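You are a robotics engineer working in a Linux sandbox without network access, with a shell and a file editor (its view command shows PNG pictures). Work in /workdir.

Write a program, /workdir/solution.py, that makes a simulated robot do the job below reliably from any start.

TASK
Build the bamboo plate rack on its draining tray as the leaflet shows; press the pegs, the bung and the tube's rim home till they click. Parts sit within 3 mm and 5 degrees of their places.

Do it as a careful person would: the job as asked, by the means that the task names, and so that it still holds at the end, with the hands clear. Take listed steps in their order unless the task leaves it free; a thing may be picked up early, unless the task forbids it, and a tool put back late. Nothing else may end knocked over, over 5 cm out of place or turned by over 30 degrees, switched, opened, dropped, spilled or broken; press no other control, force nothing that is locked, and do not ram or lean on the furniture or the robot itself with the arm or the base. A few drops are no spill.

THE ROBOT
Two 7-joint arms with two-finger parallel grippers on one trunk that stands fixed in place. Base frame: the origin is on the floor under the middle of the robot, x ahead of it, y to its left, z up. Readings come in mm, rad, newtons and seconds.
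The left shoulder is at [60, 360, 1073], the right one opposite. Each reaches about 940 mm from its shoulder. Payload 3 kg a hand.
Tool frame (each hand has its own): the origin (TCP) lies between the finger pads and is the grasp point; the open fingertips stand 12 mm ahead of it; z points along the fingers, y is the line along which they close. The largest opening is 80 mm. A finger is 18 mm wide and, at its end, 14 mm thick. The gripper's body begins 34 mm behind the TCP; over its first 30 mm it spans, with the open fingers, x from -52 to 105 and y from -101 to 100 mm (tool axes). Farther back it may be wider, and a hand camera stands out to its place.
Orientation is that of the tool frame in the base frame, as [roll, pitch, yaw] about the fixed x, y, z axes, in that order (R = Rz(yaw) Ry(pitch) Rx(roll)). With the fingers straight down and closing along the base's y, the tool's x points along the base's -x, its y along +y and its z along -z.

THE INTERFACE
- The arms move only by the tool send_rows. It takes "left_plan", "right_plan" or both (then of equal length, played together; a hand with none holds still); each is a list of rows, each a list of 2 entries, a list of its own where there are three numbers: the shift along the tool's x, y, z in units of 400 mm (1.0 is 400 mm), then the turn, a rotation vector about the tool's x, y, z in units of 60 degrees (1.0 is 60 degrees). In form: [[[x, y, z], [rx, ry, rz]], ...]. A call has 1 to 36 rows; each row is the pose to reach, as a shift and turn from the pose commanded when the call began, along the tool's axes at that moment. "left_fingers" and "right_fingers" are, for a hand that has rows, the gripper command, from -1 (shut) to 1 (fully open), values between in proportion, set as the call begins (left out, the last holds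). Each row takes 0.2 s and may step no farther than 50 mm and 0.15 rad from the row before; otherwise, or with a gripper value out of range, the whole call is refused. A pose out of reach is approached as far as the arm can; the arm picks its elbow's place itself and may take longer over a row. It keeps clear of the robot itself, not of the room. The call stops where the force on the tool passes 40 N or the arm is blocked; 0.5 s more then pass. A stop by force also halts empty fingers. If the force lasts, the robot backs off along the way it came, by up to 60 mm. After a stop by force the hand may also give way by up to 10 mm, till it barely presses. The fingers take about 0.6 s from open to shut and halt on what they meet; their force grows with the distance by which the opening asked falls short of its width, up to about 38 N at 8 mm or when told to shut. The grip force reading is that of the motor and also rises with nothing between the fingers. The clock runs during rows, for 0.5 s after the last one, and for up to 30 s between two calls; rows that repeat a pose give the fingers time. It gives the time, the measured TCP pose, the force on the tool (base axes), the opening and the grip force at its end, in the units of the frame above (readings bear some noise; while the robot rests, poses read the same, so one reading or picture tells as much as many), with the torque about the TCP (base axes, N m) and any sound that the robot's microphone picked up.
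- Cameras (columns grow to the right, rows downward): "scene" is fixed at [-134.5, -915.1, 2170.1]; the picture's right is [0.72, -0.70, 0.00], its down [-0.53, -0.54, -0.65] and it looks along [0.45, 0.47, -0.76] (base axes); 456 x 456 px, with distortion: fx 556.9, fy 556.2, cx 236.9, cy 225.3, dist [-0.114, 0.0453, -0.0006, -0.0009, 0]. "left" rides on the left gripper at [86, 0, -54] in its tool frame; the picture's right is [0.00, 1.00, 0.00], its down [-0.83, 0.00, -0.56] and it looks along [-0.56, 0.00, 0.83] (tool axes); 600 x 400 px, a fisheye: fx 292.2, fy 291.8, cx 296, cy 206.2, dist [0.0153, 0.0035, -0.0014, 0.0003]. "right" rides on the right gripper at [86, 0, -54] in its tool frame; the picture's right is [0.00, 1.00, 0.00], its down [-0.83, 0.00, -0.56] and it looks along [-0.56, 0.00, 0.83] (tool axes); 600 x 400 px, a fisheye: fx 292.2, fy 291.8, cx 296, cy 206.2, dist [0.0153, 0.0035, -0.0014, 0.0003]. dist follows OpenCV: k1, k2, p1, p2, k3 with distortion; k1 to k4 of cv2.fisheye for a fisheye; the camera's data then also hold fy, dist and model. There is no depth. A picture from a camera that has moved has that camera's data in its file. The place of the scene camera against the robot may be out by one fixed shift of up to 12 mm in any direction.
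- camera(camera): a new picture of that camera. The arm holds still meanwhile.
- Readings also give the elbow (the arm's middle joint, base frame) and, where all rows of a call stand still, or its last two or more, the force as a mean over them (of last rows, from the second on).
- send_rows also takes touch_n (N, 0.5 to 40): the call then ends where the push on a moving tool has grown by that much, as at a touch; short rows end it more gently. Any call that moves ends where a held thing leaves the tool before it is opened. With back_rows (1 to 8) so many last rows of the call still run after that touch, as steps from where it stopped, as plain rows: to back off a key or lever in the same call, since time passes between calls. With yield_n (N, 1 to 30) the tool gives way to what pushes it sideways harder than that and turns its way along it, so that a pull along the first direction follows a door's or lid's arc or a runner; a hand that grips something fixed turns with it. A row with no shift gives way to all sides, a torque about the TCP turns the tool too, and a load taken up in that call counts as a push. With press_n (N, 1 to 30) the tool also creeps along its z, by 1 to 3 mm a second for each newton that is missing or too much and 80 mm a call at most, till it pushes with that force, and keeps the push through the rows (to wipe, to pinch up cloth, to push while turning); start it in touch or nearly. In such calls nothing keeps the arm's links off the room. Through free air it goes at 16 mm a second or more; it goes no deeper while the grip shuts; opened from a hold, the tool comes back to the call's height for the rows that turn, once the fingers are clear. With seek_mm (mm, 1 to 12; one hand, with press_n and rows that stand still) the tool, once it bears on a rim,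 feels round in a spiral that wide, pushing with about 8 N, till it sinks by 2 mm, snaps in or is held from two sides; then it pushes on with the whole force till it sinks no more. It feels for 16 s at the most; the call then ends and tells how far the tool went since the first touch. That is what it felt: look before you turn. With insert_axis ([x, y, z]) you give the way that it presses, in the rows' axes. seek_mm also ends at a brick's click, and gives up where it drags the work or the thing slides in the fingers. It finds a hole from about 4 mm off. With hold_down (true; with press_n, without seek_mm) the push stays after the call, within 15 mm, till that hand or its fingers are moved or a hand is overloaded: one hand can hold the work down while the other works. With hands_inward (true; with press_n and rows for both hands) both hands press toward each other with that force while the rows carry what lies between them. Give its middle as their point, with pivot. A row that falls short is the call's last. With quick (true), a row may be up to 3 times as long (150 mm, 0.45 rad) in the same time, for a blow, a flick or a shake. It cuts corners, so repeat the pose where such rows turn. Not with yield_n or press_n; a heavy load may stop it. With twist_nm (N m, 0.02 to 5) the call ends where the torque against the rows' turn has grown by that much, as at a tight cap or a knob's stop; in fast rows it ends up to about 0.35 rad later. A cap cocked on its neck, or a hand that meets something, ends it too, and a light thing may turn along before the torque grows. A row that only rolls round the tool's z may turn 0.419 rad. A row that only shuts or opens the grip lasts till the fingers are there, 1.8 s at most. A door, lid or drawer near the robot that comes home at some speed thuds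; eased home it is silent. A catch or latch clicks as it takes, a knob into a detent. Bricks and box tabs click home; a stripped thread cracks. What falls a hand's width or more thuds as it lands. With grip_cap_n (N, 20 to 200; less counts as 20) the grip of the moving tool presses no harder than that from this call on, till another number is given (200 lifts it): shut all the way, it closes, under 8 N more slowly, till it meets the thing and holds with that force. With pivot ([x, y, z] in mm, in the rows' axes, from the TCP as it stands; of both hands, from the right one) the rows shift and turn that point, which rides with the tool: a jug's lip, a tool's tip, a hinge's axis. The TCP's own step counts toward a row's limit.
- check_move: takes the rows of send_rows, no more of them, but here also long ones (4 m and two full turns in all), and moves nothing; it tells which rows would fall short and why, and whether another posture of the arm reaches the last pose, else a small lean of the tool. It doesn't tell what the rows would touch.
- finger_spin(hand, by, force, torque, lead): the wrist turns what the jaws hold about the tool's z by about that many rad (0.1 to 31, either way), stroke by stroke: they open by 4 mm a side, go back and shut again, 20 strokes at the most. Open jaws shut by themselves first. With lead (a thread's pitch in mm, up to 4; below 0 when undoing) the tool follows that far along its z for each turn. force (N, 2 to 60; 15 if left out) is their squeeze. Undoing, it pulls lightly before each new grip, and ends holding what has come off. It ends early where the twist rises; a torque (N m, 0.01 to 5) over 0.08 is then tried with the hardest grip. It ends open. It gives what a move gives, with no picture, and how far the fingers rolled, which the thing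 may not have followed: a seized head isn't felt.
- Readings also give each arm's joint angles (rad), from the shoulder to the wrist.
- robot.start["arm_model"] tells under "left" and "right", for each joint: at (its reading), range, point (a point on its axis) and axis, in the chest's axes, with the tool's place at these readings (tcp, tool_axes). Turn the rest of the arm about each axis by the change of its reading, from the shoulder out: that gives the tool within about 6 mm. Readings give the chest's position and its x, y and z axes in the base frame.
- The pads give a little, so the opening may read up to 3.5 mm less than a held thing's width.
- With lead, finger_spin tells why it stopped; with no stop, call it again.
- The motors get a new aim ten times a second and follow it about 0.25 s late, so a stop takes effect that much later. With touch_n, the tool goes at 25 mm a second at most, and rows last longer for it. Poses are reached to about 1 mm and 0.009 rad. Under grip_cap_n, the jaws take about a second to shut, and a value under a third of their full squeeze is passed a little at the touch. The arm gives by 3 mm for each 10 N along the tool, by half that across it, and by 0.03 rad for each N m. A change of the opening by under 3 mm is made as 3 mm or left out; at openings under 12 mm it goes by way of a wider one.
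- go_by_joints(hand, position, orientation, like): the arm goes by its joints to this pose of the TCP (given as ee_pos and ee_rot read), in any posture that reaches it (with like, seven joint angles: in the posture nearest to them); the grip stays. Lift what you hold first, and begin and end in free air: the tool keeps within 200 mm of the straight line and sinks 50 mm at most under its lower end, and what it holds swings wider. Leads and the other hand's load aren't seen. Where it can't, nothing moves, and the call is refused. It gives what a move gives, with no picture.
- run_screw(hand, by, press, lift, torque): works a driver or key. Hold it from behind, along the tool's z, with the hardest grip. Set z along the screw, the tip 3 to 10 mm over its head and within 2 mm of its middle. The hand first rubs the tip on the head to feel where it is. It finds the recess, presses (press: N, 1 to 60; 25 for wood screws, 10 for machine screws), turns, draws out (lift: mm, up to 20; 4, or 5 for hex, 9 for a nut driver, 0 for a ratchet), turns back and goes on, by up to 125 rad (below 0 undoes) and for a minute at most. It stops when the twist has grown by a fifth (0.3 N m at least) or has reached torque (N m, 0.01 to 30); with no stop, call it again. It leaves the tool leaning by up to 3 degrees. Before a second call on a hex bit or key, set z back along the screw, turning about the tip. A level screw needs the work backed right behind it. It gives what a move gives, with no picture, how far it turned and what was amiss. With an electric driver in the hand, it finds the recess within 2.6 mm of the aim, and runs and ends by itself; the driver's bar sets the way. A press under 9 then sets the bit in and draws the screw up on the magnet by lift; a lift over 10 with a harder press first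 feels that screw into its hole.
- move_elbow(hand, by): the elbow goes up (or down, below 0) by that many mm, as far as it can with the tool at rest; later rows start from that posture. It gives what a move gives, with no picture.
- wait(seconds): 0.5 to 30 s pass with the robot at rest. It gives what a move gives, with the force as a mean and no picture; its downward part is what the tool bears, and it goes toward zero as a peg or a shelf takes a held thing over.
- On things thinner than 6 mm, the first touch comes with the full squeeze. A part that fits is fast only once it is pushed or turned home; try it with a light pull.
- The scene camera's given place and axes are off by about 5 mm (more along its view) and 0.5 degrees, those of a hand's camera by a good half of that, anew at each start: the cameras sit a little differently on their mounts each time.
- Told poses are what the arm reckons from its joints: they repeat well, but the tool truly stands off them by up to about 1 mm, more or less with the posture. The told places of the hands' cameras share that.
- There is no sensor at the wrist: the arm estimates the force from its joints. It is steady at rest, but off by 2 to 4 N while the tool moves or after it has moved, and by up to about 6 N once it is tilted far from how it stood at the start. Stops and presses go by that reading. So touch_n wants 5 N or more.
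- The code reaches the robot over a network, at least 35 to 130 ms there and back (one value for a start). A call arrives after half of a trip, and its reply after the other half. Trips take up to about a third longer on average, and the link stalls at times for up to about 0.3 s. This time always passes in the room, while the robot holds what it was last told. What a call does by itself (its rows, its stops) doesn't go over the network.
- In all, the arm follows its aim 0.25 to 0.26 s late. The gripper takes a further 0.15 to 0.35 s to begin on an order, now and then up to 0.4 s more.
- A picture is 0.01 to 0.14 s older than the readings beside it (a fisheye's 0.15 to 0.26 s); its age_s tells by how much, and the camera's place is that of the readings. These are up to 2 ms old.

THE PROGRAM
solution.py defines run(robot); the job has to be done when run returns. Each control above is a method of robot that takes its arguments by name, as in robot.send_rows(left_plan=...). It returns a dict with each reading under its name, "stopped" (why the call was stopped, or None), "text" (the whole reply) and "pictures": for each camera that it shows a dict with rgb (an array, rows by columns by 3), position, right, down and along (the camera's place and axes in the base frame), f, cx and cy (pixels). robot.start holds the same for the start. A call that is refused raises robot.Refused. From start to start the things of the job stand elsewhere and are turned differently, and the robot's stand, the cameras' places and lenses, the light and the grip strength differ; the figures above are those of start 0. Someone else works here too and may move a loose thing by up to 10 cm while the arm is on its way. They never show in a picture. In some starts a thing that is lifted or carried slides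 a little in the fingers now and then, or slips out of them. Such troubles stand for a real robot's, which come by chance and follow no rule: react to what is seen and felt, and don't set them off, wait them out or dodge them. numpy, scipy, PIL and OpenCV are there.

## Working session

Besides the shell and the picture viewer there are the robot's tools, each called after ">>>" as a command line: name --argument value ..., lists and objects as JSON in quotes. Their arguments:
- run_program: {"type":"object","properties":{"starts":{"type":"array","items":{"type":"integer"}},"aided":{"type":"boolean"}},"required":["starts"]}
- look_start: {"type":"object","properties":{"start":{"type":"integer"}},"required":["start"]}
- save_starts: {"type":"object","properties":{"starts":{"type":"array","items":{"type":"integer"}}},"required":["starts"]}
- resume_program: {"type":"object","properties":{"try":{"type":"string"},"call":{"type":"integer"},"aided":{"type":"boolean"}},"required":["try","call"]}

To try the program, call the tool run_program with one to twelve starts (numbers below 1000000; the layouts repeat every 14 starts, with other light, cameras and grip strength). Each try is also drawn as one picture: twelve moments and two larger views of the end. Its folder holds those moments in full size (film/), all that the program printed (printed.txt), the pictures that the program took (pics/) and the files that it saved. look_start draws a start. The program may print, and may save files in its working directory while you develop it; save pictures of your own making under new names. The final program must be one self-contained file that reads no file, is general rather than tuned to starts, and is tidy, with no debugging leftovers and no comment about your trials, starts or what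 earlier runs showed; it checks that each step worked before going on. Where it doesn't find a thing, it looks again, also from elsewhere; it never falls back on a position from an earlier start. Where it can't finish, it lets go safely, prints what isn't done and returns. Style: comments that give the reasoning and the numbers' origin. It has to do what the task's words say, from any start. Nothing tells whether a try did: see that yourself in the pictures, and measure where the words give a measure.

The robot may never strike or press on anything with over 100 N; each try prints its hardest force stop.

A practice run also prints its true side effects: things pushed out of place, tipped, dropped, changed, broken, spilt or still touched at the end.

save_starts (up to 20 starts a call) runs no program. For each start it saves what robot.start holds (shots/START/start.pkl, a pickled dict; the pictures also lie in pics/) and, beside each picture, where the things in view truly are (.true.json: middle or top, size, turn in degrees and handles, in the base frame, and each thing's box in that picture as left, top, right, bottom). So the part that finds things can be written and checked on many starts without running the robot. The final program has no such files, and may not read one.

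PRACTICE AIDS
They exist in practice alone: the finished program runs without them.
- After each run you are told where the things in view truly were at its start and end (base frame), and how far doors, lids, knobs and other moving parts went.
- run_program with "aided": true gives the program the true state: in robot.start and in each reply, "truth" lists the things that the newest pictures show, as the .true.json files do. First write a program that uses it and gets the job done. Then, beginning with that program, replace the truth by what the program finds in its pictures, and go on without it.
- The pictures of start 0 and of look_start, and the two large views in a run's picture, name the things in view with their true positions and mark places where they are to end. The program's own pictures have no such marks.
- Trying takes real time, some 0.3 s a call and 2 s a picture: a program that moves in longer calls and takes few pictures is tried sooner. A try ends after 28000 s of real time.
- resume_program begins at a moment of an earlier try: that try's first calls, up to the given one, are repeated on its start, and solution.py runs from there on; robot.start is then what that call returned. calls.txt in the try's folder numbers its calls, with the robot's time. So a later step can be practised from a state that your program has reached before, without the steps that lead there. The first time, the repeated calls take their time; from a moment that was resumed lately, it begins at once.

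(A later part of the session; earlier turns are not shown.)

```bash
cd /workdir && ls && wc -l src/*.py && cat mk.sh && ls tmp && cat src/a_shapes.py
```

```text
__pycache__
base.py
dev.py
geo.py
lg
mk.sh
old
pics
py
runs
shots
solution.py
src
start0
tmp
truth.py
v.py
   362 src/a_shapes.py
   282 src/b_vision.py
   163 src/c_search.py
   129 src/c_trace.py
   177 src/d_arm.py
   337 src/e_plan.py
   548 src/f_job.py
  1998 total
#!/bin/sh
# build solution.py from the sources, plus an optional trial tail
cd /workdir; cat src/*.py > solution.py; for f in "$@"; do cat $f >> solution.py; done; python3 -m py_compile solution.py
a.png
corpus.py
exp1.py
exp2.py
exp3.py
log.py
m1.png
m2.png
resume.py
survey.py
t1.py
t2.py
t3.py
t4.py
t5.py
t6.py
t7.py
t8.py
t9.py
t_plan2.py
t_survey.py
import copy
import functools
import itertools
from collections import namedtuple

import cv2
import numpy as np
from scipy import ndimage
from scipy.spatial.transform import Rotation

# ----------------------------------------------------------------------------
# Poses: 4 x 4 matrices, in mm; angles in degrees unless a name says otherwise.
# ----------------------------------------------------------------------------

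UP = np.array([0.0, 0.0, 1.0])


def pose_of(position=(0, 0, 0), yaw=0.0, pitch=0.0, roll=0.0):
    pose = np.eye(4)
    pose[:3, :3] = Rotation.from_euler("ZYX", [yaw, pitch, roll], degrees=True).as_matrix()
    pose[:3, 3] = position
    return pose


def inverse(pose):
    result = np.eye(4)
    result[:3, :3] = pose[:3, :3].T
    result[:3, 3] = -pose[:3, :3].T @ pose[:3, 3]
    return result


def apply(pose, points):
    return np.asarray(points, float) @ pose[:3, :3].T + pose[:3, 3]


def shifted(pose, by):
    result = pose.copy()
    result[..., :3, 3] += by
    return result


def raised(pose, by):
    return shifted(pose, by * UP)


def from_twist(twist):
    """Pose from a shift (mm) and a rotation vector (rad)."""
    pose = np.eye(4)
    pose[:3, :3] = Rotation.from_rotvec(twist[3:]).as_matrix()
    pose[:3, 3] = twist[:3]
    return pose


def to_twist(pose):
    return np.r_[pose[:3, 3], Rotation.from_matrix(pose[:3, :3]).as_rotvec()]


def turned(pose, turn, about):
    """The pose after a turn (a pose at the origin) about a point."""
    return pose_of(about) @ turn @ pose_of(-np.asarray(about)) @ pose


def yaw_of(pose):
    return np.degrees(np.arctan2(pose[1, 0], pose[0, 0]))


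def lean_of(pose):
    """Angle between a pose's z and the vertical."""
    return np.degrees(np.arccos(np.clip(pose[2, 2], -1, 1)))


def apply_all(poses, points):
    """The points at each of many poses."""
    return points @ np.swapaxes(poses[..., :3, :3], -1, -2) + poses[..., None, :3, 3]


def wrapped(angle, period=360.0):
    return (angle + period / 2) % period - period / 2


def unit(vectors):
    return vectors / np.maximum(np.linalg.norm(vectors, axis=-1, keepdims=True), 1e-12)


# ----------------------------------------------------------------------------
# Shapes. Each is a few boxes and upright cylinders, with its origin in the middle
# of its underside. The sizes were measured in rectified hand-camera pictures.
# ----------------------------------------------------------------------------

# How surfaces look beside the table's green: log brightness, log R/G and log G/B.
# Taking them relative to the table removes exposure and colour cast.
TABLE, WHITE_TOP, WHITE, WOOD_TOP, WOOD, BROWN_TOP, BROWN, ORANGE, STEEL_TOP, STEEL, HOLE, UNKNOWN = range(12)
LOOKS = np.array([
    [0.0, 0.0, 0.0], [1.15, 0.19, -0.19], [0.8, 0.19, -0.19], [0.35, 0.45, 0.32], [-0.1, 0.47, 0.40],
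    [0.15, 0.50, 0.15], [-0.35, 0.50, 0.20], [0.25, 0.85, 0.60], [0.6, 0.15, -0.22], [-0.4, 0.08, -0.1],
    [-1.0, 0.35, 0.10], [0.0, 0.0, 0.0]])
MATERIAL = np.array([TABLE, WHITE, WHITE, WOOD, WOOD, BROWN, BROWN, ORANGE, STEEL, STEEL, HOLE, UNKNOWN])

# half holds a box's half sizes, or a cylinder's radius, bore radius and half height.
Solid = namedtuple("Solid", "is_round centre half top side")


def box(xs, ys, zs, top=UNKNOWN, side=UNKNOWN):
    low, high = np.sort(np.array([xs, ys, zs], float), axis=1).T
    return Solid(False, (low + high) / 2, (high - low) / 2, top, side)


def cylinder(radius, zs, top, side, at=(0, 0), bore=0.0):
    centre = np.array([at[0], at[1], (zs[0] + zs[1]) / 2])
    return Solid(True, centre, np.array([radius, bore, (zs[1] - zs[0]) / 2]), top, side)


def both(half):
    return -half, half


def spaced(length, step):
    """Evenly spaced offsets from the middle of a length, clear of its ends."""
    count = max(1, int(length / step))
    return (np.arange(count) + 0.5) * length / count - length / 2


class Shape:
    """Solids, with points along their edges to look for in pictures."""

    def __init__(self, solids, step=3.0):
        self.solids, self.step = solids, step
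        points, tangents = [], []
        for solid in solids:
            if solid.is_round:
                radius, bore, height = solid.half
                for r, z in itertools.product((radius, bore) if bore else (radius,), both(height)):
                    angles = spaced(2 * np.pi, min(step / r, 0.4))
                    ring = np.c_[np.cos(angles), np.sin(angles), 0 * angles]
                    points.append(solid.centre + r * ring + z * UP)
                    tangents.append(np.cross(UP, ring))
                continue
            for axis, a, b in itertools.product(range(3), (-1, 1), (-1, 1)):
                along = np.eye(3)[axis]
                corner = np.insert([a, b], axis, 0) * solid.half
                offsets = spaced(2 * solid.half[axis], step)
                points.append(solid.centre + corner + offsets[:, None] * along)
                tangents.append(np.tile(along, (len(offsets), 1)))
        self.points, self.tangents = np.vstack(points), np.vstack(tangents)
        self.low, self.high = self.points.min(axis=0), self.points.max(axis=0)
        self.middle = (self.low + self.high) / 2
        self.radius = np.linalg.norm(self.points - self.middle, axis=1).max()

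    def edges_from(self, eye):
        """The fixed edges plus the outlines of the cylinders as seen from eye."""
        points, tangents = [self.points], [self.tangents]
        for solid in self.solids:
            toward, radius = (eye - solid.centre)[:2], solid.half[0]
            distance = np.linalg.norm(toward)
            if solid.is_round and solid.half[2] > 2 and distance > 1.2 * radius:
                heights = spaced(2 * solid.half[2], self.step)
                for sign in (-1, 1):
                    angle = np.arctan2(toward[1], toward[0]) + sign * np.arccos(radius / distance)
                    foot = solid.centre + radius * np.array([np.cos(angle), np.sin(angle), 0])
                    points.append(foot + heights[:, None] * UP)
                    tangents.append(np.tile(UP, (len(heights), 1)))
        return np.vstack(points), np.vstack(tangents)


TABLE_Z = 740.0

# The tray's x runs toward the end with the socket; the socket lies on its +y side.
TRAY_HALF = (165.0, 95.0)
TRAY_FLOOR, TRAY_WALL = 3.5, 12.0
FOOT_XS, BRACKET_TOP = (-134.0, 58.0), 9.0
RAIL_X, RAIL_YS = -38.0, (38.0, -38.0)
SOCKET_AT, SOCKET_TOP = (122.0, 34.0), 22.5
BOSS_AT, BOSS_TOP = (122.0, -52.0), 11.0
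FOOT_NOTCH_FLOOR, FOOT_HEIGHT = 16.0, 24.0
RAIL_NOTCH, RAIL_HEIGHT = 6.0, 22.0
HOLE_XS = (-72.0, -36.0, 0.0, 36.0, 72.0)
TENON, PEG_HEIGHT = 11.5, 79.5
BUNG_STEM, BUNG_HEIGHT = 8.0, 20.0
SIEVE_HEIGHT, TUBE_HEIGHT = 9.0, 105.0
RIM_SKIRT, RIM_HEIGHT = 9.0, 12.0
HOLDER_HEIGHT, PEG_IN_HOLDER = 15.0, 4.0  # the second is the height of a peg's lower end
HOLDER_HOLES = [(x, y) for x in (-88.0, -44.0, 0.0, 44.0, 88.0) for y in (-22.0, 22.0)]


def hole_at(at, radius, z):
    return cylinder(radius, (z, z + 0.02), HOLE, HOLE, at)


def tray_shape():
    (x, y), corner, wall = TRAY_HALF, 12.0, 3.0
    high = (0, TRAY_WALL)
    solids = [box(both(x - 4), both(y - 4), (0, TRAY_FLOOR), WHITE, WHITE),
              cylinder(31, (0, SOCKET_TOP), WHITE_TOP, WHITE, SOCKET_AT, bore=27.6),
              cylinder(10.7, (0, BOSS_TOP), WHITE_TOP, WHITE, BOSS_AT), hole_at(BOSS_AT, 6.15, BOSS_TOP)]
    for sign in (-1, 1):
        solids.append(box(both(x - corner), (sign * y, sign * (y - wall)), high, WHITE_TOP, WHITE))
        solids.append(box((sign * x, sign * (x - wall)), both(y - corner), high, WHITE_TOP, WHITE))
        for other in (-1, 1):
            solids.append(cylinder(corner, high, UNKNOWN, UNKNOWN, (sign * (x - corner), other * (y - corner))))
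        for at in FOOT_XS:
            for xs, ys in (((-13.6, -10.8), (55, 78)), ((10.8, 13.6), (55, 78)), (both(13.6), (75.7, 78.7))):
                solids.append(box(at + np.array(xs), sign * np.array(ys), (0, BRACKET_TOP), WHITE_TOP, WHITE))
    return Shape(solids, step=4.0)


def leaflet_shape():
    """A 450 mm wide card that leans back by 42 degrees, as steps that enclose it; its x points back."""
    return Shape([box((0.9 * z - 3, 200), both(228), (z, z + 20)) for z in range(0, 220, 20)], step=20.0)


SHAPES = {
    "tray": tray_shape(),
    "leaflet": leaflet_shape(),
    "foot": Shape([box(both(75), both(10), (0, FOOT_NOTCH_FLOOR), WOOD_TOP, WOOD)]
                  + [box(xs, both(10), (FOOT_NOTCH_FLOOR, FOOT_HEIGHT), WOOD_TOP, WOOD)
                     for xs in ((-75, -49.8), both(26.2), (49.8, 75))], step=2.5),
    "rail": Shape([box(both(113), both(11), (RAIL_NOTCH, RAIL_HEIGHT), WOOD_TOP, WOOD)]
                  + [box(xs, both(11), (0, RAIL_NOTCH), WOOD_TOP, WOOD)
                     for xs in ((-113, -107), both(85), (107, 113))]
                  + [hole_at((x, 0), 4.86, RAIL_HEIGHT) for x in HOLE_XS]),
    "peg": Shape([cylinder(4.5, (0, TENON), WOOD, WOOD), cylinder(6.5, (TENON, PEG_HEIGHT - 3), WOOD, WOOD),
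                  cylinder(5.0, (PEG_HEIGHT - 3, PEG_HEIGHT - 1), WOOD_TOP, WOOD_TOP)], step=2.0),
    "bung": Shape([cylinder(5.6, (0, BUNG_STEM), ORANGE, ORANGE),
                   cylinder(10.5, (BUNG_STEM, BUNG_HEIGHT), ORANGE, ORANGE)], step=1.5),
    "sieve": Shape([cylinder(27, (0, SIEVE_HEIGHT), STEEL_TOP, STEEL)], step=2.0),
    "tube": Shape([cylinder(27, (0, TUBE_HEIGHT), WOOD_TOP, WOOD, bore=23.5)], step=2.5),
    "rim": Shape([cylinder(29.8, (RIM_SKIRT, RIM_HEIGHT), WHITE_TOP, WHITE, bore=23),
                  cylinder(29.8, (0, RIM_SKIRT), WHITE, WHITE, bore=27.4),
                  box(both(23), both(1.6), (RIM_SKIRT, RIM_HEIGHT), WHITE_TOP, WHITE)], step=2.0),
    "holder": Shape([box(both(106), both(38), (0, HOLDER_HEIGHT), BROWN_TOP, BROWN)]
                    + [hole_at(at, 5.0, HOLDER_HEIGHT) for at in HOLDER_HOLES]),
}


BARS = ("foot", "rail")
# The parts look the same from both ends, or from all sides, so it is only this axis and its roll that matter.
AXES = {kind: np.eye(3)[0 if kind in BARS else 2] for kind in SHAPES}


class Thing:
    """A shape at a pose. One that is held, or sits in another thing, rides along with that parent."""

    def __init__(self, kind, pose, shape=None, parent=None):
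        self.kind, self.shape, self.parent = kind, shape or SHAPES[kind], parent
        self.pose = pose

    @property
    def base(self):
        return np.eye(4) if self.parent is None else self.parent.pose

    @property
    def pose(self):
        return self.base @ self.local

    @pose.setter
    def pose(self, pose):
        self.local = inverse(self.base) @ pose

    @property
    def middle(self):
        return apply(self.pose, self.shape.middle)

    @property
    def points(self):
        return apply(self.pose, self.shape.points)

    def attach(self, parent):
        pose, self.parent = self.pose, parent
        self.pose = pose

    def lineage(self):
        """The thing and the things that it rides on."""
        return [self] + (self.parent.lineage() if isinstance(self.parent, Thing) else [])


def rested(kind, pose, on=TABLE_Z):
    """The pose, raised or lowered till the part's lowest point is at this height."""
    return raised(pose, on - apply(pose, SHAPES[kind].points)[:, 2].min())


def solids_of(things):
    """All solids of these things as arrays, with the index of the thing they belong to."""
    rows = [(index, thing.pose, solid) for index, thing in enumerate(things) for solid in thing.shape.solids]
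    return dict(owner=np.array([index for index, _, _ in rows]),
                axes=np.array([pose[:3, :3] for _, pose, _ in rows]),
                centre=np.array([apply(pose, solid.centre) for _, pose, solid in rows]),
                **{name: np.array([getattr(solid, name) for _, _, solid in rows])
                   for name in ("is_round", "half", "top", "side")})


def slab(start, step, half):
    """Where rays enter and leave the space between -half and half."""
    step = np.where(np.abs(step) < 1e-9, 1e-9, step)
    first, second = (-half - start) / step, (half - start) / step
    return np.minimum(first, second), np.maximum(first, second)


def pipe(start, step, radius):
    """Where rays enter and leave an endless upright cylinder."""
    a = step[..., 0] ** 2 + step[..., 1] ** 2 + 1e-12
    b = (start[..., 0] * step[..., 0] + start[..., 1] * step[..., 1]) / a
    square = b * b - (start[..., 0] ** 2 + start[..., 1] ** 2 - radius ** 2) / a
    root = np.sqrt(np.maximum(square, 0))
    return np.where(square > 0, -b - root, np.inf), np.where(square > 0, root - b, -np.inf)


def cast(eye, rays, solids):
    """Distance and look of what each ray meets first; the table where it meets no solid."""
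    distance, look = np.full(len(rays), np.inf), np.full(len(rays), TABLE)
    for index, (axes, centre, half) in enumerate(zip(solids["axes"], solids["centre"], solids["half"])):
        offset, size = centre - eye, np.linalg.norm(half)
        near = np.flatnonzero(rays @ offset > np.sqrt(max(offset @ offset - size * size, 0)) - 1e-6
                              if offset @ offset > size * size else np.ones(len(rays), bool))
        if not len(near):
            continue
        start, step = -offset @ axes, rays[near] @ axes
        faces, leave = slab(start, step, half)
        if solids["is_round"][index]:
            wall, out = pipe(start, step, half[0])
            enter, leave = np.maximum(faces[:, 2], wall), np.minimum(leave[:, 2], out)
            if half[1] > 0:
                bore_in, bore_out = pipe(start, step, half[1])
                enter = np.where((bore_in < enter) & (enter < bore_out), bore_out, enter)
        else:
            enter, leave = faces.max(axis=1), leave.min(axis=1)
        hit = (enter < leave) & (enter > 0) & (enter < distance[near])
        on_top = enter == faces[:, np.abs(axes[2]).argmax()]
        distance[near[hit]] = enter[hit]
        look[near[hit]] = np.where(on_top[hit], solids["top"][index], solids["side"][index])
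    return distance, look


def distance_to(thing, points):
    """Signed distance of points from a thing's surface."""
    local = apply(inverse(thing.pose), points)
    nearest = np.full(local.shape[:-1], np.inf)
    for solid in thing.shape.solids:
        offset = np.abs(local - solid.centre)
        if solid.is_round:
            radius = np.hypot(offset[..., 0], offset[..., 1])
            across = radius - solid.half[0]
            if solid.half[1] > 0:
                across = np.maximum(across, solid.half[1] - radius)
            beyond = np.stack([across, offset[..., 2] - solid.half[2]], axis=-1)
        else:
            beyond = offset - solid.half
        distance = np.linalg.norm(np.maximum(beyond, 0), axis=-1) + np.minimum(beyond.max(axis=-1), 0)
        nearest = np.minimum(nearest, distance)
    return nearest


def clearance(points, radii, things, enough=30.0):
    """The least room between balls (..., n, 3) and things, counted up to enough."""
    room = np.full(points.shape[:-1], enough)
    radii = np.broadcast_to(radii, room.shape)
    for thing in things:
        local = apply(inverse(thing.pose), points)
        beyond = np.maximum(thing.shape.low - local, local - thing.shape.high).max(axis=-1)
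        near = beyond - radii < room.min(axis=-1, keepdims=True)
        if near.any():
            room[near] = np.minimum(room[near], distance_to(thing, points[near]) - radii[near])
    return room.min(axis=-1)
```

```bash
cd /workdir && cat src/b_vision.py src/c_search.py
```

```text
# ----------------------------------------------------------------------------
# Pictures, and fitting shapes to the edges in them.
# ----------------------------------------------------------------------------


def finger_shape(gap):
    """What the hand hides from its own camera, in the tool frame, a little oversize."""
    solids = [box(both(24), both(104), (-120, -32))]
    for sign in (-1, 1):
        inner = gap / 2
        solids.append(box(both(10.5), (sign * (inner - 0.5), sign * (inner + 15.5)), (-12, 13)))
        solids.append(box(both(11), (sign * (inner + 5), sign * (inner + 22)), (-22, -4)))
        solids.append(box(both(12), (sign * (inner + 3), sign * (inner + 29)), (-36, -16)))
    return Shape(solids, step=50.0)


class Mount:
    """A small error in where a hand camera is said to sit, in the camera's axes."""

    def __init__(self):
        self.base, self.local = np.eye(4), np.eye(4)


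class Picture:
    """A hand-camera picture, with the tool pose and finger gap it was taken at."""

    def __init__(self, data, tool, gap, mount):
        self.rgb = np.asarray(data["rgb"], np.float32)
        self.focal = np.array([data["f"], data["fy"]])
        self.centre = np.array([data["cx"], data["cy"]])
        self.lens = np.asarray(data["dist"], float)
        self.told = np.eye(4)
        self.told[:3, :3] = Rotation.from_matrix(np.array([data["right"], data["down"], data["along"]]).T).as_matrix()
        self.told[:3, 3] = data["position"]
        self.tool, self.mount = tool, mount
        self.sway = Mount()  # the arm's own error in this posture
        self.hand = Thing("hand", tool, finger_shape(gap))
        self.masks = None
        # The 4 keeps the logarithm quiet in the darkest pixels.
        red, green, blue = np.log(cv2.GaussianBlur(self.rgb, (0, 0), 0.7) + 4).transpose(2, 0, 1)
        self.looks = np.dstack([(red + green + blue) / 3, red - green, green - blue])

    @property
    def pose(self):
        return self.told @ self.mount.local @ self.sway.local

    @property
    def eye(self):
        return self.pose[:3, 3]

    def foreseen(self, tool):
        """The same camera with the tool at another pose, for working out what it would show."""
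        other = copy.copy(self)
        other.told, other.hand = tool @ inverse(self.tool) @ self.told, Thing("hand", tool, self.hand.shape)
        return other

    def spread(self, angle):
        k, square = self.lens, angle * angle
        return 1 + square * (k[0] + square * (k[1] + square * (k[2] + square * k[3])))

    def project(self, points):
        local = apply(inverse(self.pose), points)
        across = np.maximum(np.hypot(local[..., 0], local[..., 1]), 1e-9)
        angle = np.minimum(np.arctan2(across, local[..., 2]), 1.6)
        return local[..., :2] * (angle * self.spread(angle) / across)[..., None] * self.focal + self.centre

    def rays(self, pixels):
        flat = (pixels - self.centre) / self.focal
        bent = np.maximum(np.linalg.norm(flat, axis=-1), 1e-9)
        angle = bent
        for _ in range(5):
            angle = bent / self.spread(angle)
        local = np.concatenate([flat * (np.sin(angle) / bent)[..., None], np.cos(angle)[..., None]], axis=-1)
        return local @ self.pose[:3, :3].T

    def shows(self, pixels, margin=3):
        """Inside the frame and the lens's image circle, which ends 1.05 rad off the axis."""
        height, width = self.rgb.shape[:2]
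        return ((pixels[..., 0] > margin) & (pixels[..., 0] < width - 1 - margin)
                & (pixels[..., 1] > margin) & (pixels[..., 1] < height - 1 - margin)
                & (np.linalg.norm((pixels - self.centre) / self.focal, axis=-1) < 1.03))


def sample(image, pixels):
    """Image values at an array of pixels (rows by columns by 2)."""
    pixels = np.asarray(pixels, np.float32)
    return cv2.remap(image, pixels[..., 0], pixels[..., 1], cv2.INTER_LINEAR, borderMode=cv2.BORDER_REPLICATE)


# Shading changes brightness much more than hue, so brightness counts least in telling surfaces apart.
LOOK_WEIGHTS = np.array([0.3, 1.0, 0.6])


def in_line(eye, first, second):
    """Whether the balls round two things overlap as seen from eye."""
    offsets = [thing.middle - eye for thing in (first, second)]
    sizes = [thing.shape.radius / np.linalg.norm(offset) for thing, offset in zip((first, second), offsets)]
    between = np.arccos(np.clip(unit(offsets[0]) @ unit(offsets[1]), -1, 1))
    return max(sizes) >= 1 or between < np.arcsin(sizes).sum() + 0.02


def expected_edges(picture, thing, scene):
    """The thing's edge points that the picture should show, and the change of look across each."""
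    eye = picture.eye
    points, tangents = thing.shape.edges_from(apply(inverse(thing.pose), eye))
    world = apply(thing.pose, points)
    pixels = picture.project(world)
    along = picture.project(world + 0.1 * tangents @ thing.pose[:3, :3].T) - pixels
    length = np.linalg.norm(along, axis=1) / 0.1 * thing.shape.step  # pixels that a point stands for
    keep = picture.shows(pixels) & (length > 0.4)
    points, tangents, world, pixels, length = (a[keep] for a in (points, tangents, world, pixels, length))
    normals = unit(along[keep])[:, ::-1] * [1, -1]
    # An edge is usable where the same two surfaces lie 0.5 and 2.5 px to either side of it.
    offsets = np.array([0, -2.5, -0.5, 0.5, 2.5])
    rays = picture.rays(pixels[:, None] + offsets[:, None] * normals[:, None])
    others = [other for other in scene if other is not thing and in_line(eye, thing, other)]
    distance, look = cast(eye, rays.reshape(-1, 3), solids_of([thing, picture.hand] + others))
    distance, look = distance.reshape(-1, 5), look.reshape(-1, 5)
    depth = np.linalg.norm(world - eye, axis=1)
    material = MATERIAL[look]
    crease = material[:, 2] == material[:, 3]
    same = np.where(crease[:, None], look, material)
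    keep = ((distance[:, 0] > depth - 0.3) & (same[:, 1] == same[:, 2]) & (same[:, 3] == same[:, 4])
            & (same[:, 2] != same[:, 3]) & (look != UNKNOWN).all(axis=1))
    edges = dict(points=points, tangents=tangents, pixels=pixels, normals=normals,
                 change=LOOKS[look[:, 3]] - LOOKS[look[:, 2]], weight=np.minimum(length, 4.0) / 4.0,
                 on_green=(look[:, 2:4] == TABLE).any(axis=1))
    # Edges between like colours may vanish in side light, so they count less.
    edges["plain"] = ~crease & (np.linalg.norm(edges["change"] * LOOK_WEIGHTS, axis=1) > 0.2)
    edges["weight"] *= np.where(edges["plain"], 1.0, 0.3)
    return {name: values[keep] for name, values in edges.items()}


def find_edges(picture, edges, reach):
    """Search up to reach pixels across each expected edge; adds its offset and whether it was found."""
    pixels, normals = edges["pixels"], edges["normals"]
    if not len(pixels):
        return dict(edges, offset=np.zeros(0), found=np.zeros(0, bool))
    along = normals[:, ::-1] * [1, -1]

    def profile(image, offsets):
        line = pixels[:, None] + offsets[..., None] * normals[:, None]
        return sum(sample(image, line + shift * along[:, None]) for shift in (-1.3, 0, 1.3)) / 3

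    # The best match to the expected change, as a share of it, nearer places slightly preferred.
    offsets = np.arange(-reach - 2, reach + 2.01, 0.5)
    looks = profile(picture.looks, offsets)
    steps = (looks[:, 8:] + looks[:, 7:-1] - looks[:, 1:-7] - looks[:, :-8]) / 2
    matched = steps * (edges["change"] * LOOK_WEIGHTS)[:, None]
    expected = (edges["change"] ** 2 * LOOK_WEIGHTS)[:, None]
    rise = matched.sum(axis=2) / expected.sum(axis=2)
    hue = matched[..., 1:].sum(axis=2) / (expected[..., 1:].sum(axis=2) + 1e-9)
    # Where hue alone tells, shadows don't count; and no shadow on white can pass for the table's green.
    rise = np.where(edges["on_green"][:, None], np.minimum(2 * hue, (hue + rise) / 2), rise)
    rise = np.where(np.linalg.norm(edges["change"][:, None, 1:], axis=2) > 0.35, hue, rise)
    offsets = offsets[4:-4]
    peak = np.zeros(rise.shape, bool)
    peak[:, 1:-1] = (rise[:, 1:-1] >= rise[:, 2:]) & (rise[:, 1:-1] > rise[:, :-2])
    merit = np.where(peak & (rise > 0.28), np.minimum(rise, 1.0) * (1 - 0.5 * (offsets / reach) ** 2), 0)
    offset, found = offsets[merit.argmax(axis=1)], merit.max(axis=1) > 0
    # The lens blurs plain RGB values, so the edge lies where they are half way between its two sides.
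    window, rough = np.linspace(-2.2, 2.2, 9), offset
    for _ in range(3):
        colours = profile(picture.rgb, offset[:, None] + window)
        step = colours[:, -1] - colours[:, 0]
        share = np.einsum("nsk,nk->ns", colours - colours[:, :1], step) / (np.sum(step * step, axis=1)[:, None] + 1e-6)
        share = np.clip(share, 0, 1)
        offset = offset + 4.4 * (0.5 - (share[:, 1:] + share[:, :-1]).mean(axis=1) / 2)
    found &= (np.abs(offset - rough) < 1.8) & picture.shows(pixels + offset[:, None] * normals)
    return dict(edges, offset=offset, found=found)


class Unknown:
    """A pose to be fitted: how far (mm, degrees) it may stray along and about the axes of frame."""

    def __init__(self, owner, shifts, turns, frame):
        self.owner, self.start = owner, owner.local.copy()
        self.frame = inverse(owner.base) @ frame
        self.sigma = np.r_[np.broadcast_to(shifts, 3), np.radians(np.broadcast_to(turns, 3))]
        self.twist = np.zeros(6)

    def move(self, step):
        self.twist += step
        self.owner.local = self.frame @ from_twist(self.twist) @ inverse(self.frame) @ self.start

    def undo(self):
        self.move(-self.twist)

    def slopes(self, points, normals, base):
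        """How the points' heights along their normals change with each of the six motions."""
        frame = base @ self.frame
        origin = apply(frame, self.twist[:3])
        return np.c_[normals @ frame[:3, :3], np.cross(points - origin, normals) @ frame[:3, :3]]


def lying_flat(thing, shift=20.0, turn=10.0, height=0.01, lean=0.01):
    """A thing that rests on something level: free to slide and to turn about the vertical."""
    return Unknown(thing, (shift, shift, height), (lean, lean, turn), pose_of(thing.middle))


def swaying(picture):
    """The camera truly stands off its told place by up to about 1 mm, with the arm's posture."""
    return Unknown(picture.sway, 0.5, 0.15, np.eye(4))


def fit(pictures, unknowns, scene, reaches=(10, 5, 3, 2.5)):
    """Move the unknown poses till the things' edges lie on those in the pictures (robust Gauss-Newton).

    The things of the scene that ride on an unknown are fitted with it; the others only hide or back them.
    """
    column = {unknown.owner: (slice(6 * i, 6 * i + 6), unknown) for i, unknown in enumerate(unknowns)}
    scene = list(scene) + [owner for owner in column if isinstance(owner, Thing) and owner not in scene]
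    things = [thing for thing in scene if any(link in column for link in thing.lineage())]
    stiffness = np.concatenate([unknown.sigma ** -2.0 for unknown in unknowns])
    for reach in reaches:
        matches = []
        for picture, thing in itertools.product(pictures, things):
            edges = find_edges(picture, expected_edges(picture, thing, scene), reach)
            # In a wide search the faint edges would only find their neighbours.
            usable = edges["found"] & (edges["plain"] | (reach <= 4))
            edges = {name: values[usable] for name, values in edges.items()}
            seen = picture.rays(edges["pixels"] + edges["offset"][:, None] * edges["normals"])
            matches.append((picture, thing, edges, seen @ picture.pose[:3, :3]))
        for scale in reach * np.array([0.6, 0.4, 0.3, 0.25]):
            matrix = np.diag(stiffness)
            vector = -stiffness * np.concatenate([unknown.twist for unknown in unknowns])
            for picture, thing, edges, seen in matches:
                # Each point has to lie in the plane through the eye and the edge that was seen.
                camera, pose = picture.pose, thing.pose
                points = apply(pose, edges["points"])
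                normals = unit(np.cross(seen @ camera[:3, :3].T, edges["tangents"] @ pose[:3, :3].T))
                normals *= picture.focal[0] / np.linalg.norm(points - camera[:3, 3], axis=1, keepdims=True)
                misses = np.sum(normals * (points - camera[:3, 3]), axis=1)
                slopes = np.zeros((len(points), len(vector)))
                movers = [(link, 1, link.base) for link in thing.lineage()]
                movers += [(picture.mount, -1, picture.told), (picture.sway, -1, picture.told @ picture.mount.local)]
                for owner, sign, base in movers:
                    if owner in column:
                        columns, unknown = column[owner]
                        slopes[:, columns] = sign * unknown.slopes(points, normals, base)
                # Neighbouring points share their errors, so four count as one against what was known before.
                weights = 0.25 * edges["weight"] / (1 + (misses / scale) ** 2) ** 2
                matrix += slopes.T @ (slopes * weights[:, None])
                vector -= slopes.T @ (weights * misses)
            step = np.linalg.solve(matrix, vector)
            for columns, unknown in column.values():
                unknown.move(step[columns])


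def agreement(pictures, thing, scene, within=1.3, plain_only=True):
    """The share of a thing's plain edges found where its pose puts them, and how many there should be."""
    hits = total = 0.0
    for picture in pictures:
        edges = find_edges(picture, expected_edges(picture, thing, scene), within + 1.5)
        weight = edges["weight"] * (edges["plain"] | (not plain_only))
        hits += np.sum(weight * (edges["found"] & (np.abs(edges["offset"]) < within)))
        total += np.sum(weight)
    return hits / max(total, 1e-6), total


# A start for a fit: the thing's pose, what makes its unknowns, the reaches, and how much better it must turn out.
Guess = namedtuple("Guess", "pose unknowns reaches handicap")


def best_fit(pictures, thing, scene, guesses, enough=np.inf, **judging):
    """Fit a thing from each guess and keep the pose with most edges found less missed; returns the share found."""
    fits = []
    for guess in guesses:
        thing.pose = guess.pose
        unknowns = guess.unknowns()
        fit(pictures, unknowns, scene, guess.reaches)
        fits.append((*agreement(pictures, thing, scene, **judging), guess.handicap, thing.pose))
        for unknown in unknowns:
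            unknown.undo()
        if fits[-1][0] > enough:
            break
    most = max(total for _, total, _, _ in fits) + 1e-6
    share, total, _, thing.pose = max(fits, key=lambda entry: (entry[0] - 0.4) * entry[1] / most - entry[2])
    note("   fits", thing.kind, [entry[:2] for entry in fits])
    return share if total > 4 else 0.0


# ----------------------------------------------------------------------------
# Searching: top views made from the pictures give rough places, which the edge fit then checks.
# ----------------------------------------------------------------------------

CELL = 2.0
AREA = ((440.0, 1100.0), (-760.0, 760.0))  # x and y of all that the arms could reach on the table


def ramp(values, zero, one):
    return np.clip((values - zero) / (one - zero), 0, 1)


def colour_masks(picture):
    """How much each pixel is of each colour (0 to 1), and whether it shows the scene at all."""
    if picture.masks is None:
        rows, columns = np.indices(picture.rgb.shape[:2])[:, ::4, ::4]
        pixels = np.stack([columns, rows], axis=-1).reshape(-1, 2).astype(float)
        rays = picture.rays(pixels)
        free = picture.shows(pixels) & np.isinf(cast(picture.eye, rays, solids_of([picture.hand]))[0])
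        free = ndimage.binary_erosion(free.reshape(rows.shape), border_value=1)
        # The table is the least red of what lies in the middle of the work area.
        ground = picture.eye + rays * ((TABLE_Z - picture.eye[2]) / np.minimum(rays[:, 2:], -1e-3))
        central = (np.abs(ground[:, 0] - 760) < 220) & (np.abs(ground[:, 1]) < 600)
        looks = cv2.GaussianBlur(picture.looks, (0, 0), 3)[::4, ::4][free & central.reshape(rows.shape)]
        table = np.median(looks[looks[:, 1] < np.percentile(looks[:, 1], 35)], axis=0)
        bright, red, yellow = (picture.looks - table).transpose(2, 0, 1)
        warm = ramp(red, 0.15, 0.32) * ramp(red + yellow, 0.25, 0.45)
        orange = ramp(red, 0.62, 0.8) * ramp(bright, -0.7, -0.4)
        pale = ramp(red - yellow, 0.12, 0.28) * ramp(red + yellow, 0.4, 0.25)
        picture.masks = dict(wood=warm * (1 - orange), orange=orange, grey=pale, white=pale * ramp(bright, 0.25, 0.6),
                             green=ramp(red, 0.17, 0.09),
                             seen=cv2.resize(free.astype(np.float32), picture.rgb.shape[1::-1]))
    return picture.masks


def top_view(pictures, colour, height, area):
    """A colour's share on the level at this height, over all pictures; 0.5 where none shows it."""
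    xs, ys = np.meshgrid(*(np.arange(low, high, CELL) for low, high in area), indexing="ij")
    points = np.stack([xs, ys, np.full_like(xs, TABLE_Z + height)], axis=-1)
    total, weights = np.full(xs.shape, 0.5e-4), np.full(xs.shape, 1e-4)
    for picture in pictures:
        masks, pixels = colour_masks(picture), picture.project(points)
        # Steep views count most: they show the least of a thing's sides.
        steepness = np.maximum(unit(picture.eye - points)[..., 2], 0)
        weight = (sample(masks["seen"], pixels) > 0.99) * picture.shows(pixels) * steepness ** 4
        total += weight * sample(masks[colour].astype(np.float32), pixels)
        weights += weight
    return (total / weights).astype(np.float32)


def match(view, within, around, yaw):
    """Score each place by the colour's share in the points within less that in the points around."""
    size = int(np.ceil(np.linalg.norm(around, axis=1).max() / CELL)) + 1
    kernel, turn = np.zeros((2 * size + 1,) * 2, np.float32), pose_of(yaw=yaw)[:2, :2]
    for points, sign in ((within, 1), (around, -1)):
        cells = np.round(points @ turn.T / CELL).astype(int) + size
        np.add.at(kernel, (cells[:, 0], cells[:, 1]), sign / len(points))
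    return cv2.filter2D(view, -1, kernel, borderType=cv2.BORDER_REPLICATE)


def best_places(view, within, around, yaws, area, count):
    """The best few (score, x, y, yaw), at least 16 mm apart."""
    best, best_yaw = np.full(view.shape, -np.inf), np.zeros(view.shape)
    for yaw in yaws:
        score = match(view, within, around, yaw)
        best_yaw[score > best] = yaw
        best = np.maximum(best, score)
    peaks = np.argwhere(best == ndimage.maximum_filter(best, 17))
    peaks = sorted(peaks, key=lambda cell: -best[tuple(cell)])[:count]
    return [(best[i, j], area[0][0] + i * CELL, area[1][0] + j * CELL, best_yaw[i, j]) for i, j in peaks]


def flat_grid(half_x, half_y):
    return np.stack(np.meshgrid(np.arange(-half_x, half_x + 1), np.arange(-half_y, half_y + 1)), -1).reshape(-1, 2)


def outline_points(thing):
    """Points just inside and just outside a thing's outline as seen from above."""
    grid = flat_grid(*np.ceil([thing.shape.radius + 14] * 2))
    heights = {apply(thing.pose, solid.centre)[2].round(1) for solid in thing.shape.solids}
    distance = np.min([distance_to(thing, np.c_[grid, np.full(len(grid), z)]) for z in heights], axis=0)
    return grid[(distance < -0.9) & (distance > -14)], grid[(distance > 3) & (distance < 11)]


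def find_table(pictures):
    """The outline of the table top: the rectangle round all green patches over 60 mm wide."""
    cells = np.argwhere(ndimage.binary_opening(top_view(pictures, "green", 0, AREA) > 0.6, np.ones((30, 30))))
    return cv2.boxPoints(cv2.minAreaRect(np.float32(cells * CELL + np.array(AREA)[:, 0])))


def inside(outline, points):
    """How far each point lies inside a convex outline."""
    normals = unit(np.roll(outline, -1, axis=0) - outline)[:, ::-1] * [1, -1]
    normals *= np.sign((outline.mean(axis=0) - outline[0]) @ normals[0])
    return (points[..., :2] @ normals.T - np.sum(outline * normals, axis=1)).min(axis=-1)


def find_leaflet(pictures):
    """The leaflet stands behind the work: a long white edge with green in front of it."""
    area = ((820.0, 1180.0), AREA[1])
    band = flat_grid(5, 225)
    ends = np.vstack([flat_grid(5, 8) + [8, sign * 240] for sign in (-1, 1)] * 12)
    view = top_view(pictures, "white", 6, area)
    places = best_places(view, band + [14, 0], np.vstack([band - [8, 0], ends]), np.arange(-30, 31, 2), area, 1)
    score, x, y, yaw = places[0]
    return Thing("leaflet", pose_of((x, y, TABLE_Z), yaw)) if score > 0.35 else None


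# For each kind: its colour, the height of the cut that is matched, and the angle after which that cut repeats.
SEARCH = {"tray": ("grey", 11.0, 180), "tube": ("wood", 100.0, 0), "holder": ("wood", 13.0, 180),
          "rail": ("wood", 19.0, 180), "foot": ("wood", 14.0, 180), "bung": ("orange", 16.0, 0),
          "rim": ("white", 10.5, 180), "sieve": ("grey", 7.0, 0)}


def nearest_pictures(pictures, thing, count=3):
    showing = [picture for picture in pictures for pixel in [picture.project(thing.middle)]
               if picture.shows(pixel, margin=10) and sample(colour_masks(picture)["seen"], [[pixel]]) > 0.99]
    return sorted(showing, key=lambda picture: np.linalg.norm(picture.eye - thing.middle))[:count]


def footprint(thing):
    return cv2.convexHull(np.float32(thing.points[:, :2]))[:, 0]


def overlaps(thing, scene, depth=3.0):
    """Whether a thing on the table would lie that deep in another one; hollow things count as filled."""
    standing = [other for other in scene if other.points[:, 2].min() < TABLE_Z + 1]
    return (clearance(np.vstack([thing.points, thing.middle]), 0, scene) < -depth
            or any(inside(footprint(other), thing.middle) > 0 for other in standing))


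def search(pictures, thing, scene, table=None, candidates=6):
    """Move a thing, with what sits in it, to where the pictures show it standing on the table; tells whether they do."""
    colour, height, period = SEARCH[thing.kind]
    others = [other for other in scene if thing not in other.lineage()]
    within, around = outline_points(Thing(thing.kind, np.eye(4)))
    view = top_view(pictures, colour, height, AREA)
    if thing.kind == "tube":  # only the tube is wood both low down and this high up
        view = np.minimum(view, top_view(pictures, colour, 50.0, AREA))
    yaws = np.arange(0, max(period, 1), np.clip(150 / thing.shape.radius, 2, 6))
    before, found = thing.pose, []
    for score, x, y, yaw in best_places(view, within, around, yaws, AREA, 60):
        # The holder looks the same from both ends, so it is taken to be turned as little as possible.
        yaw = yaw_of(before) + wrapped(yaw - yaw_of(before), 180)
        for turn in (0, 180) if thing.kind == "tray" else (0,):
            thing.pose = pose_of((x, y, TABLE_Z), yaw + turn)
            views = nearest_pictures(pictures, thing)
            if (score < 0.15 or len(found) >= candidates or not views or overlaps(thing, others)
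                    or table is not None and inside(table, thing.middle) < -10):
                continue
            # The cameras may not be calibrated yet, so each picture is given some play for the check.
            play = [Unknown(view.sway, 1.5, 0.4, np.eye(4)) for view in views]
            fit(views, [lying_flat(thing)] + play, scene, reaches=(12, 6, 3))
            share, total = agreement(views, thing, scene, within=1.5, plain_only=thing.kind != "tray")
            found.append((share * (total > 8), thing.pose))
            for unknown in play:
                unknown.undo()
    share, pose = max(found, key=lambda entry: entry[0], default=(0, None))
    note("search", thing.kind, [entry[0] for entry in found])
    thing.pose = pose if share > 0.45 else before
    return share > 0.45
```

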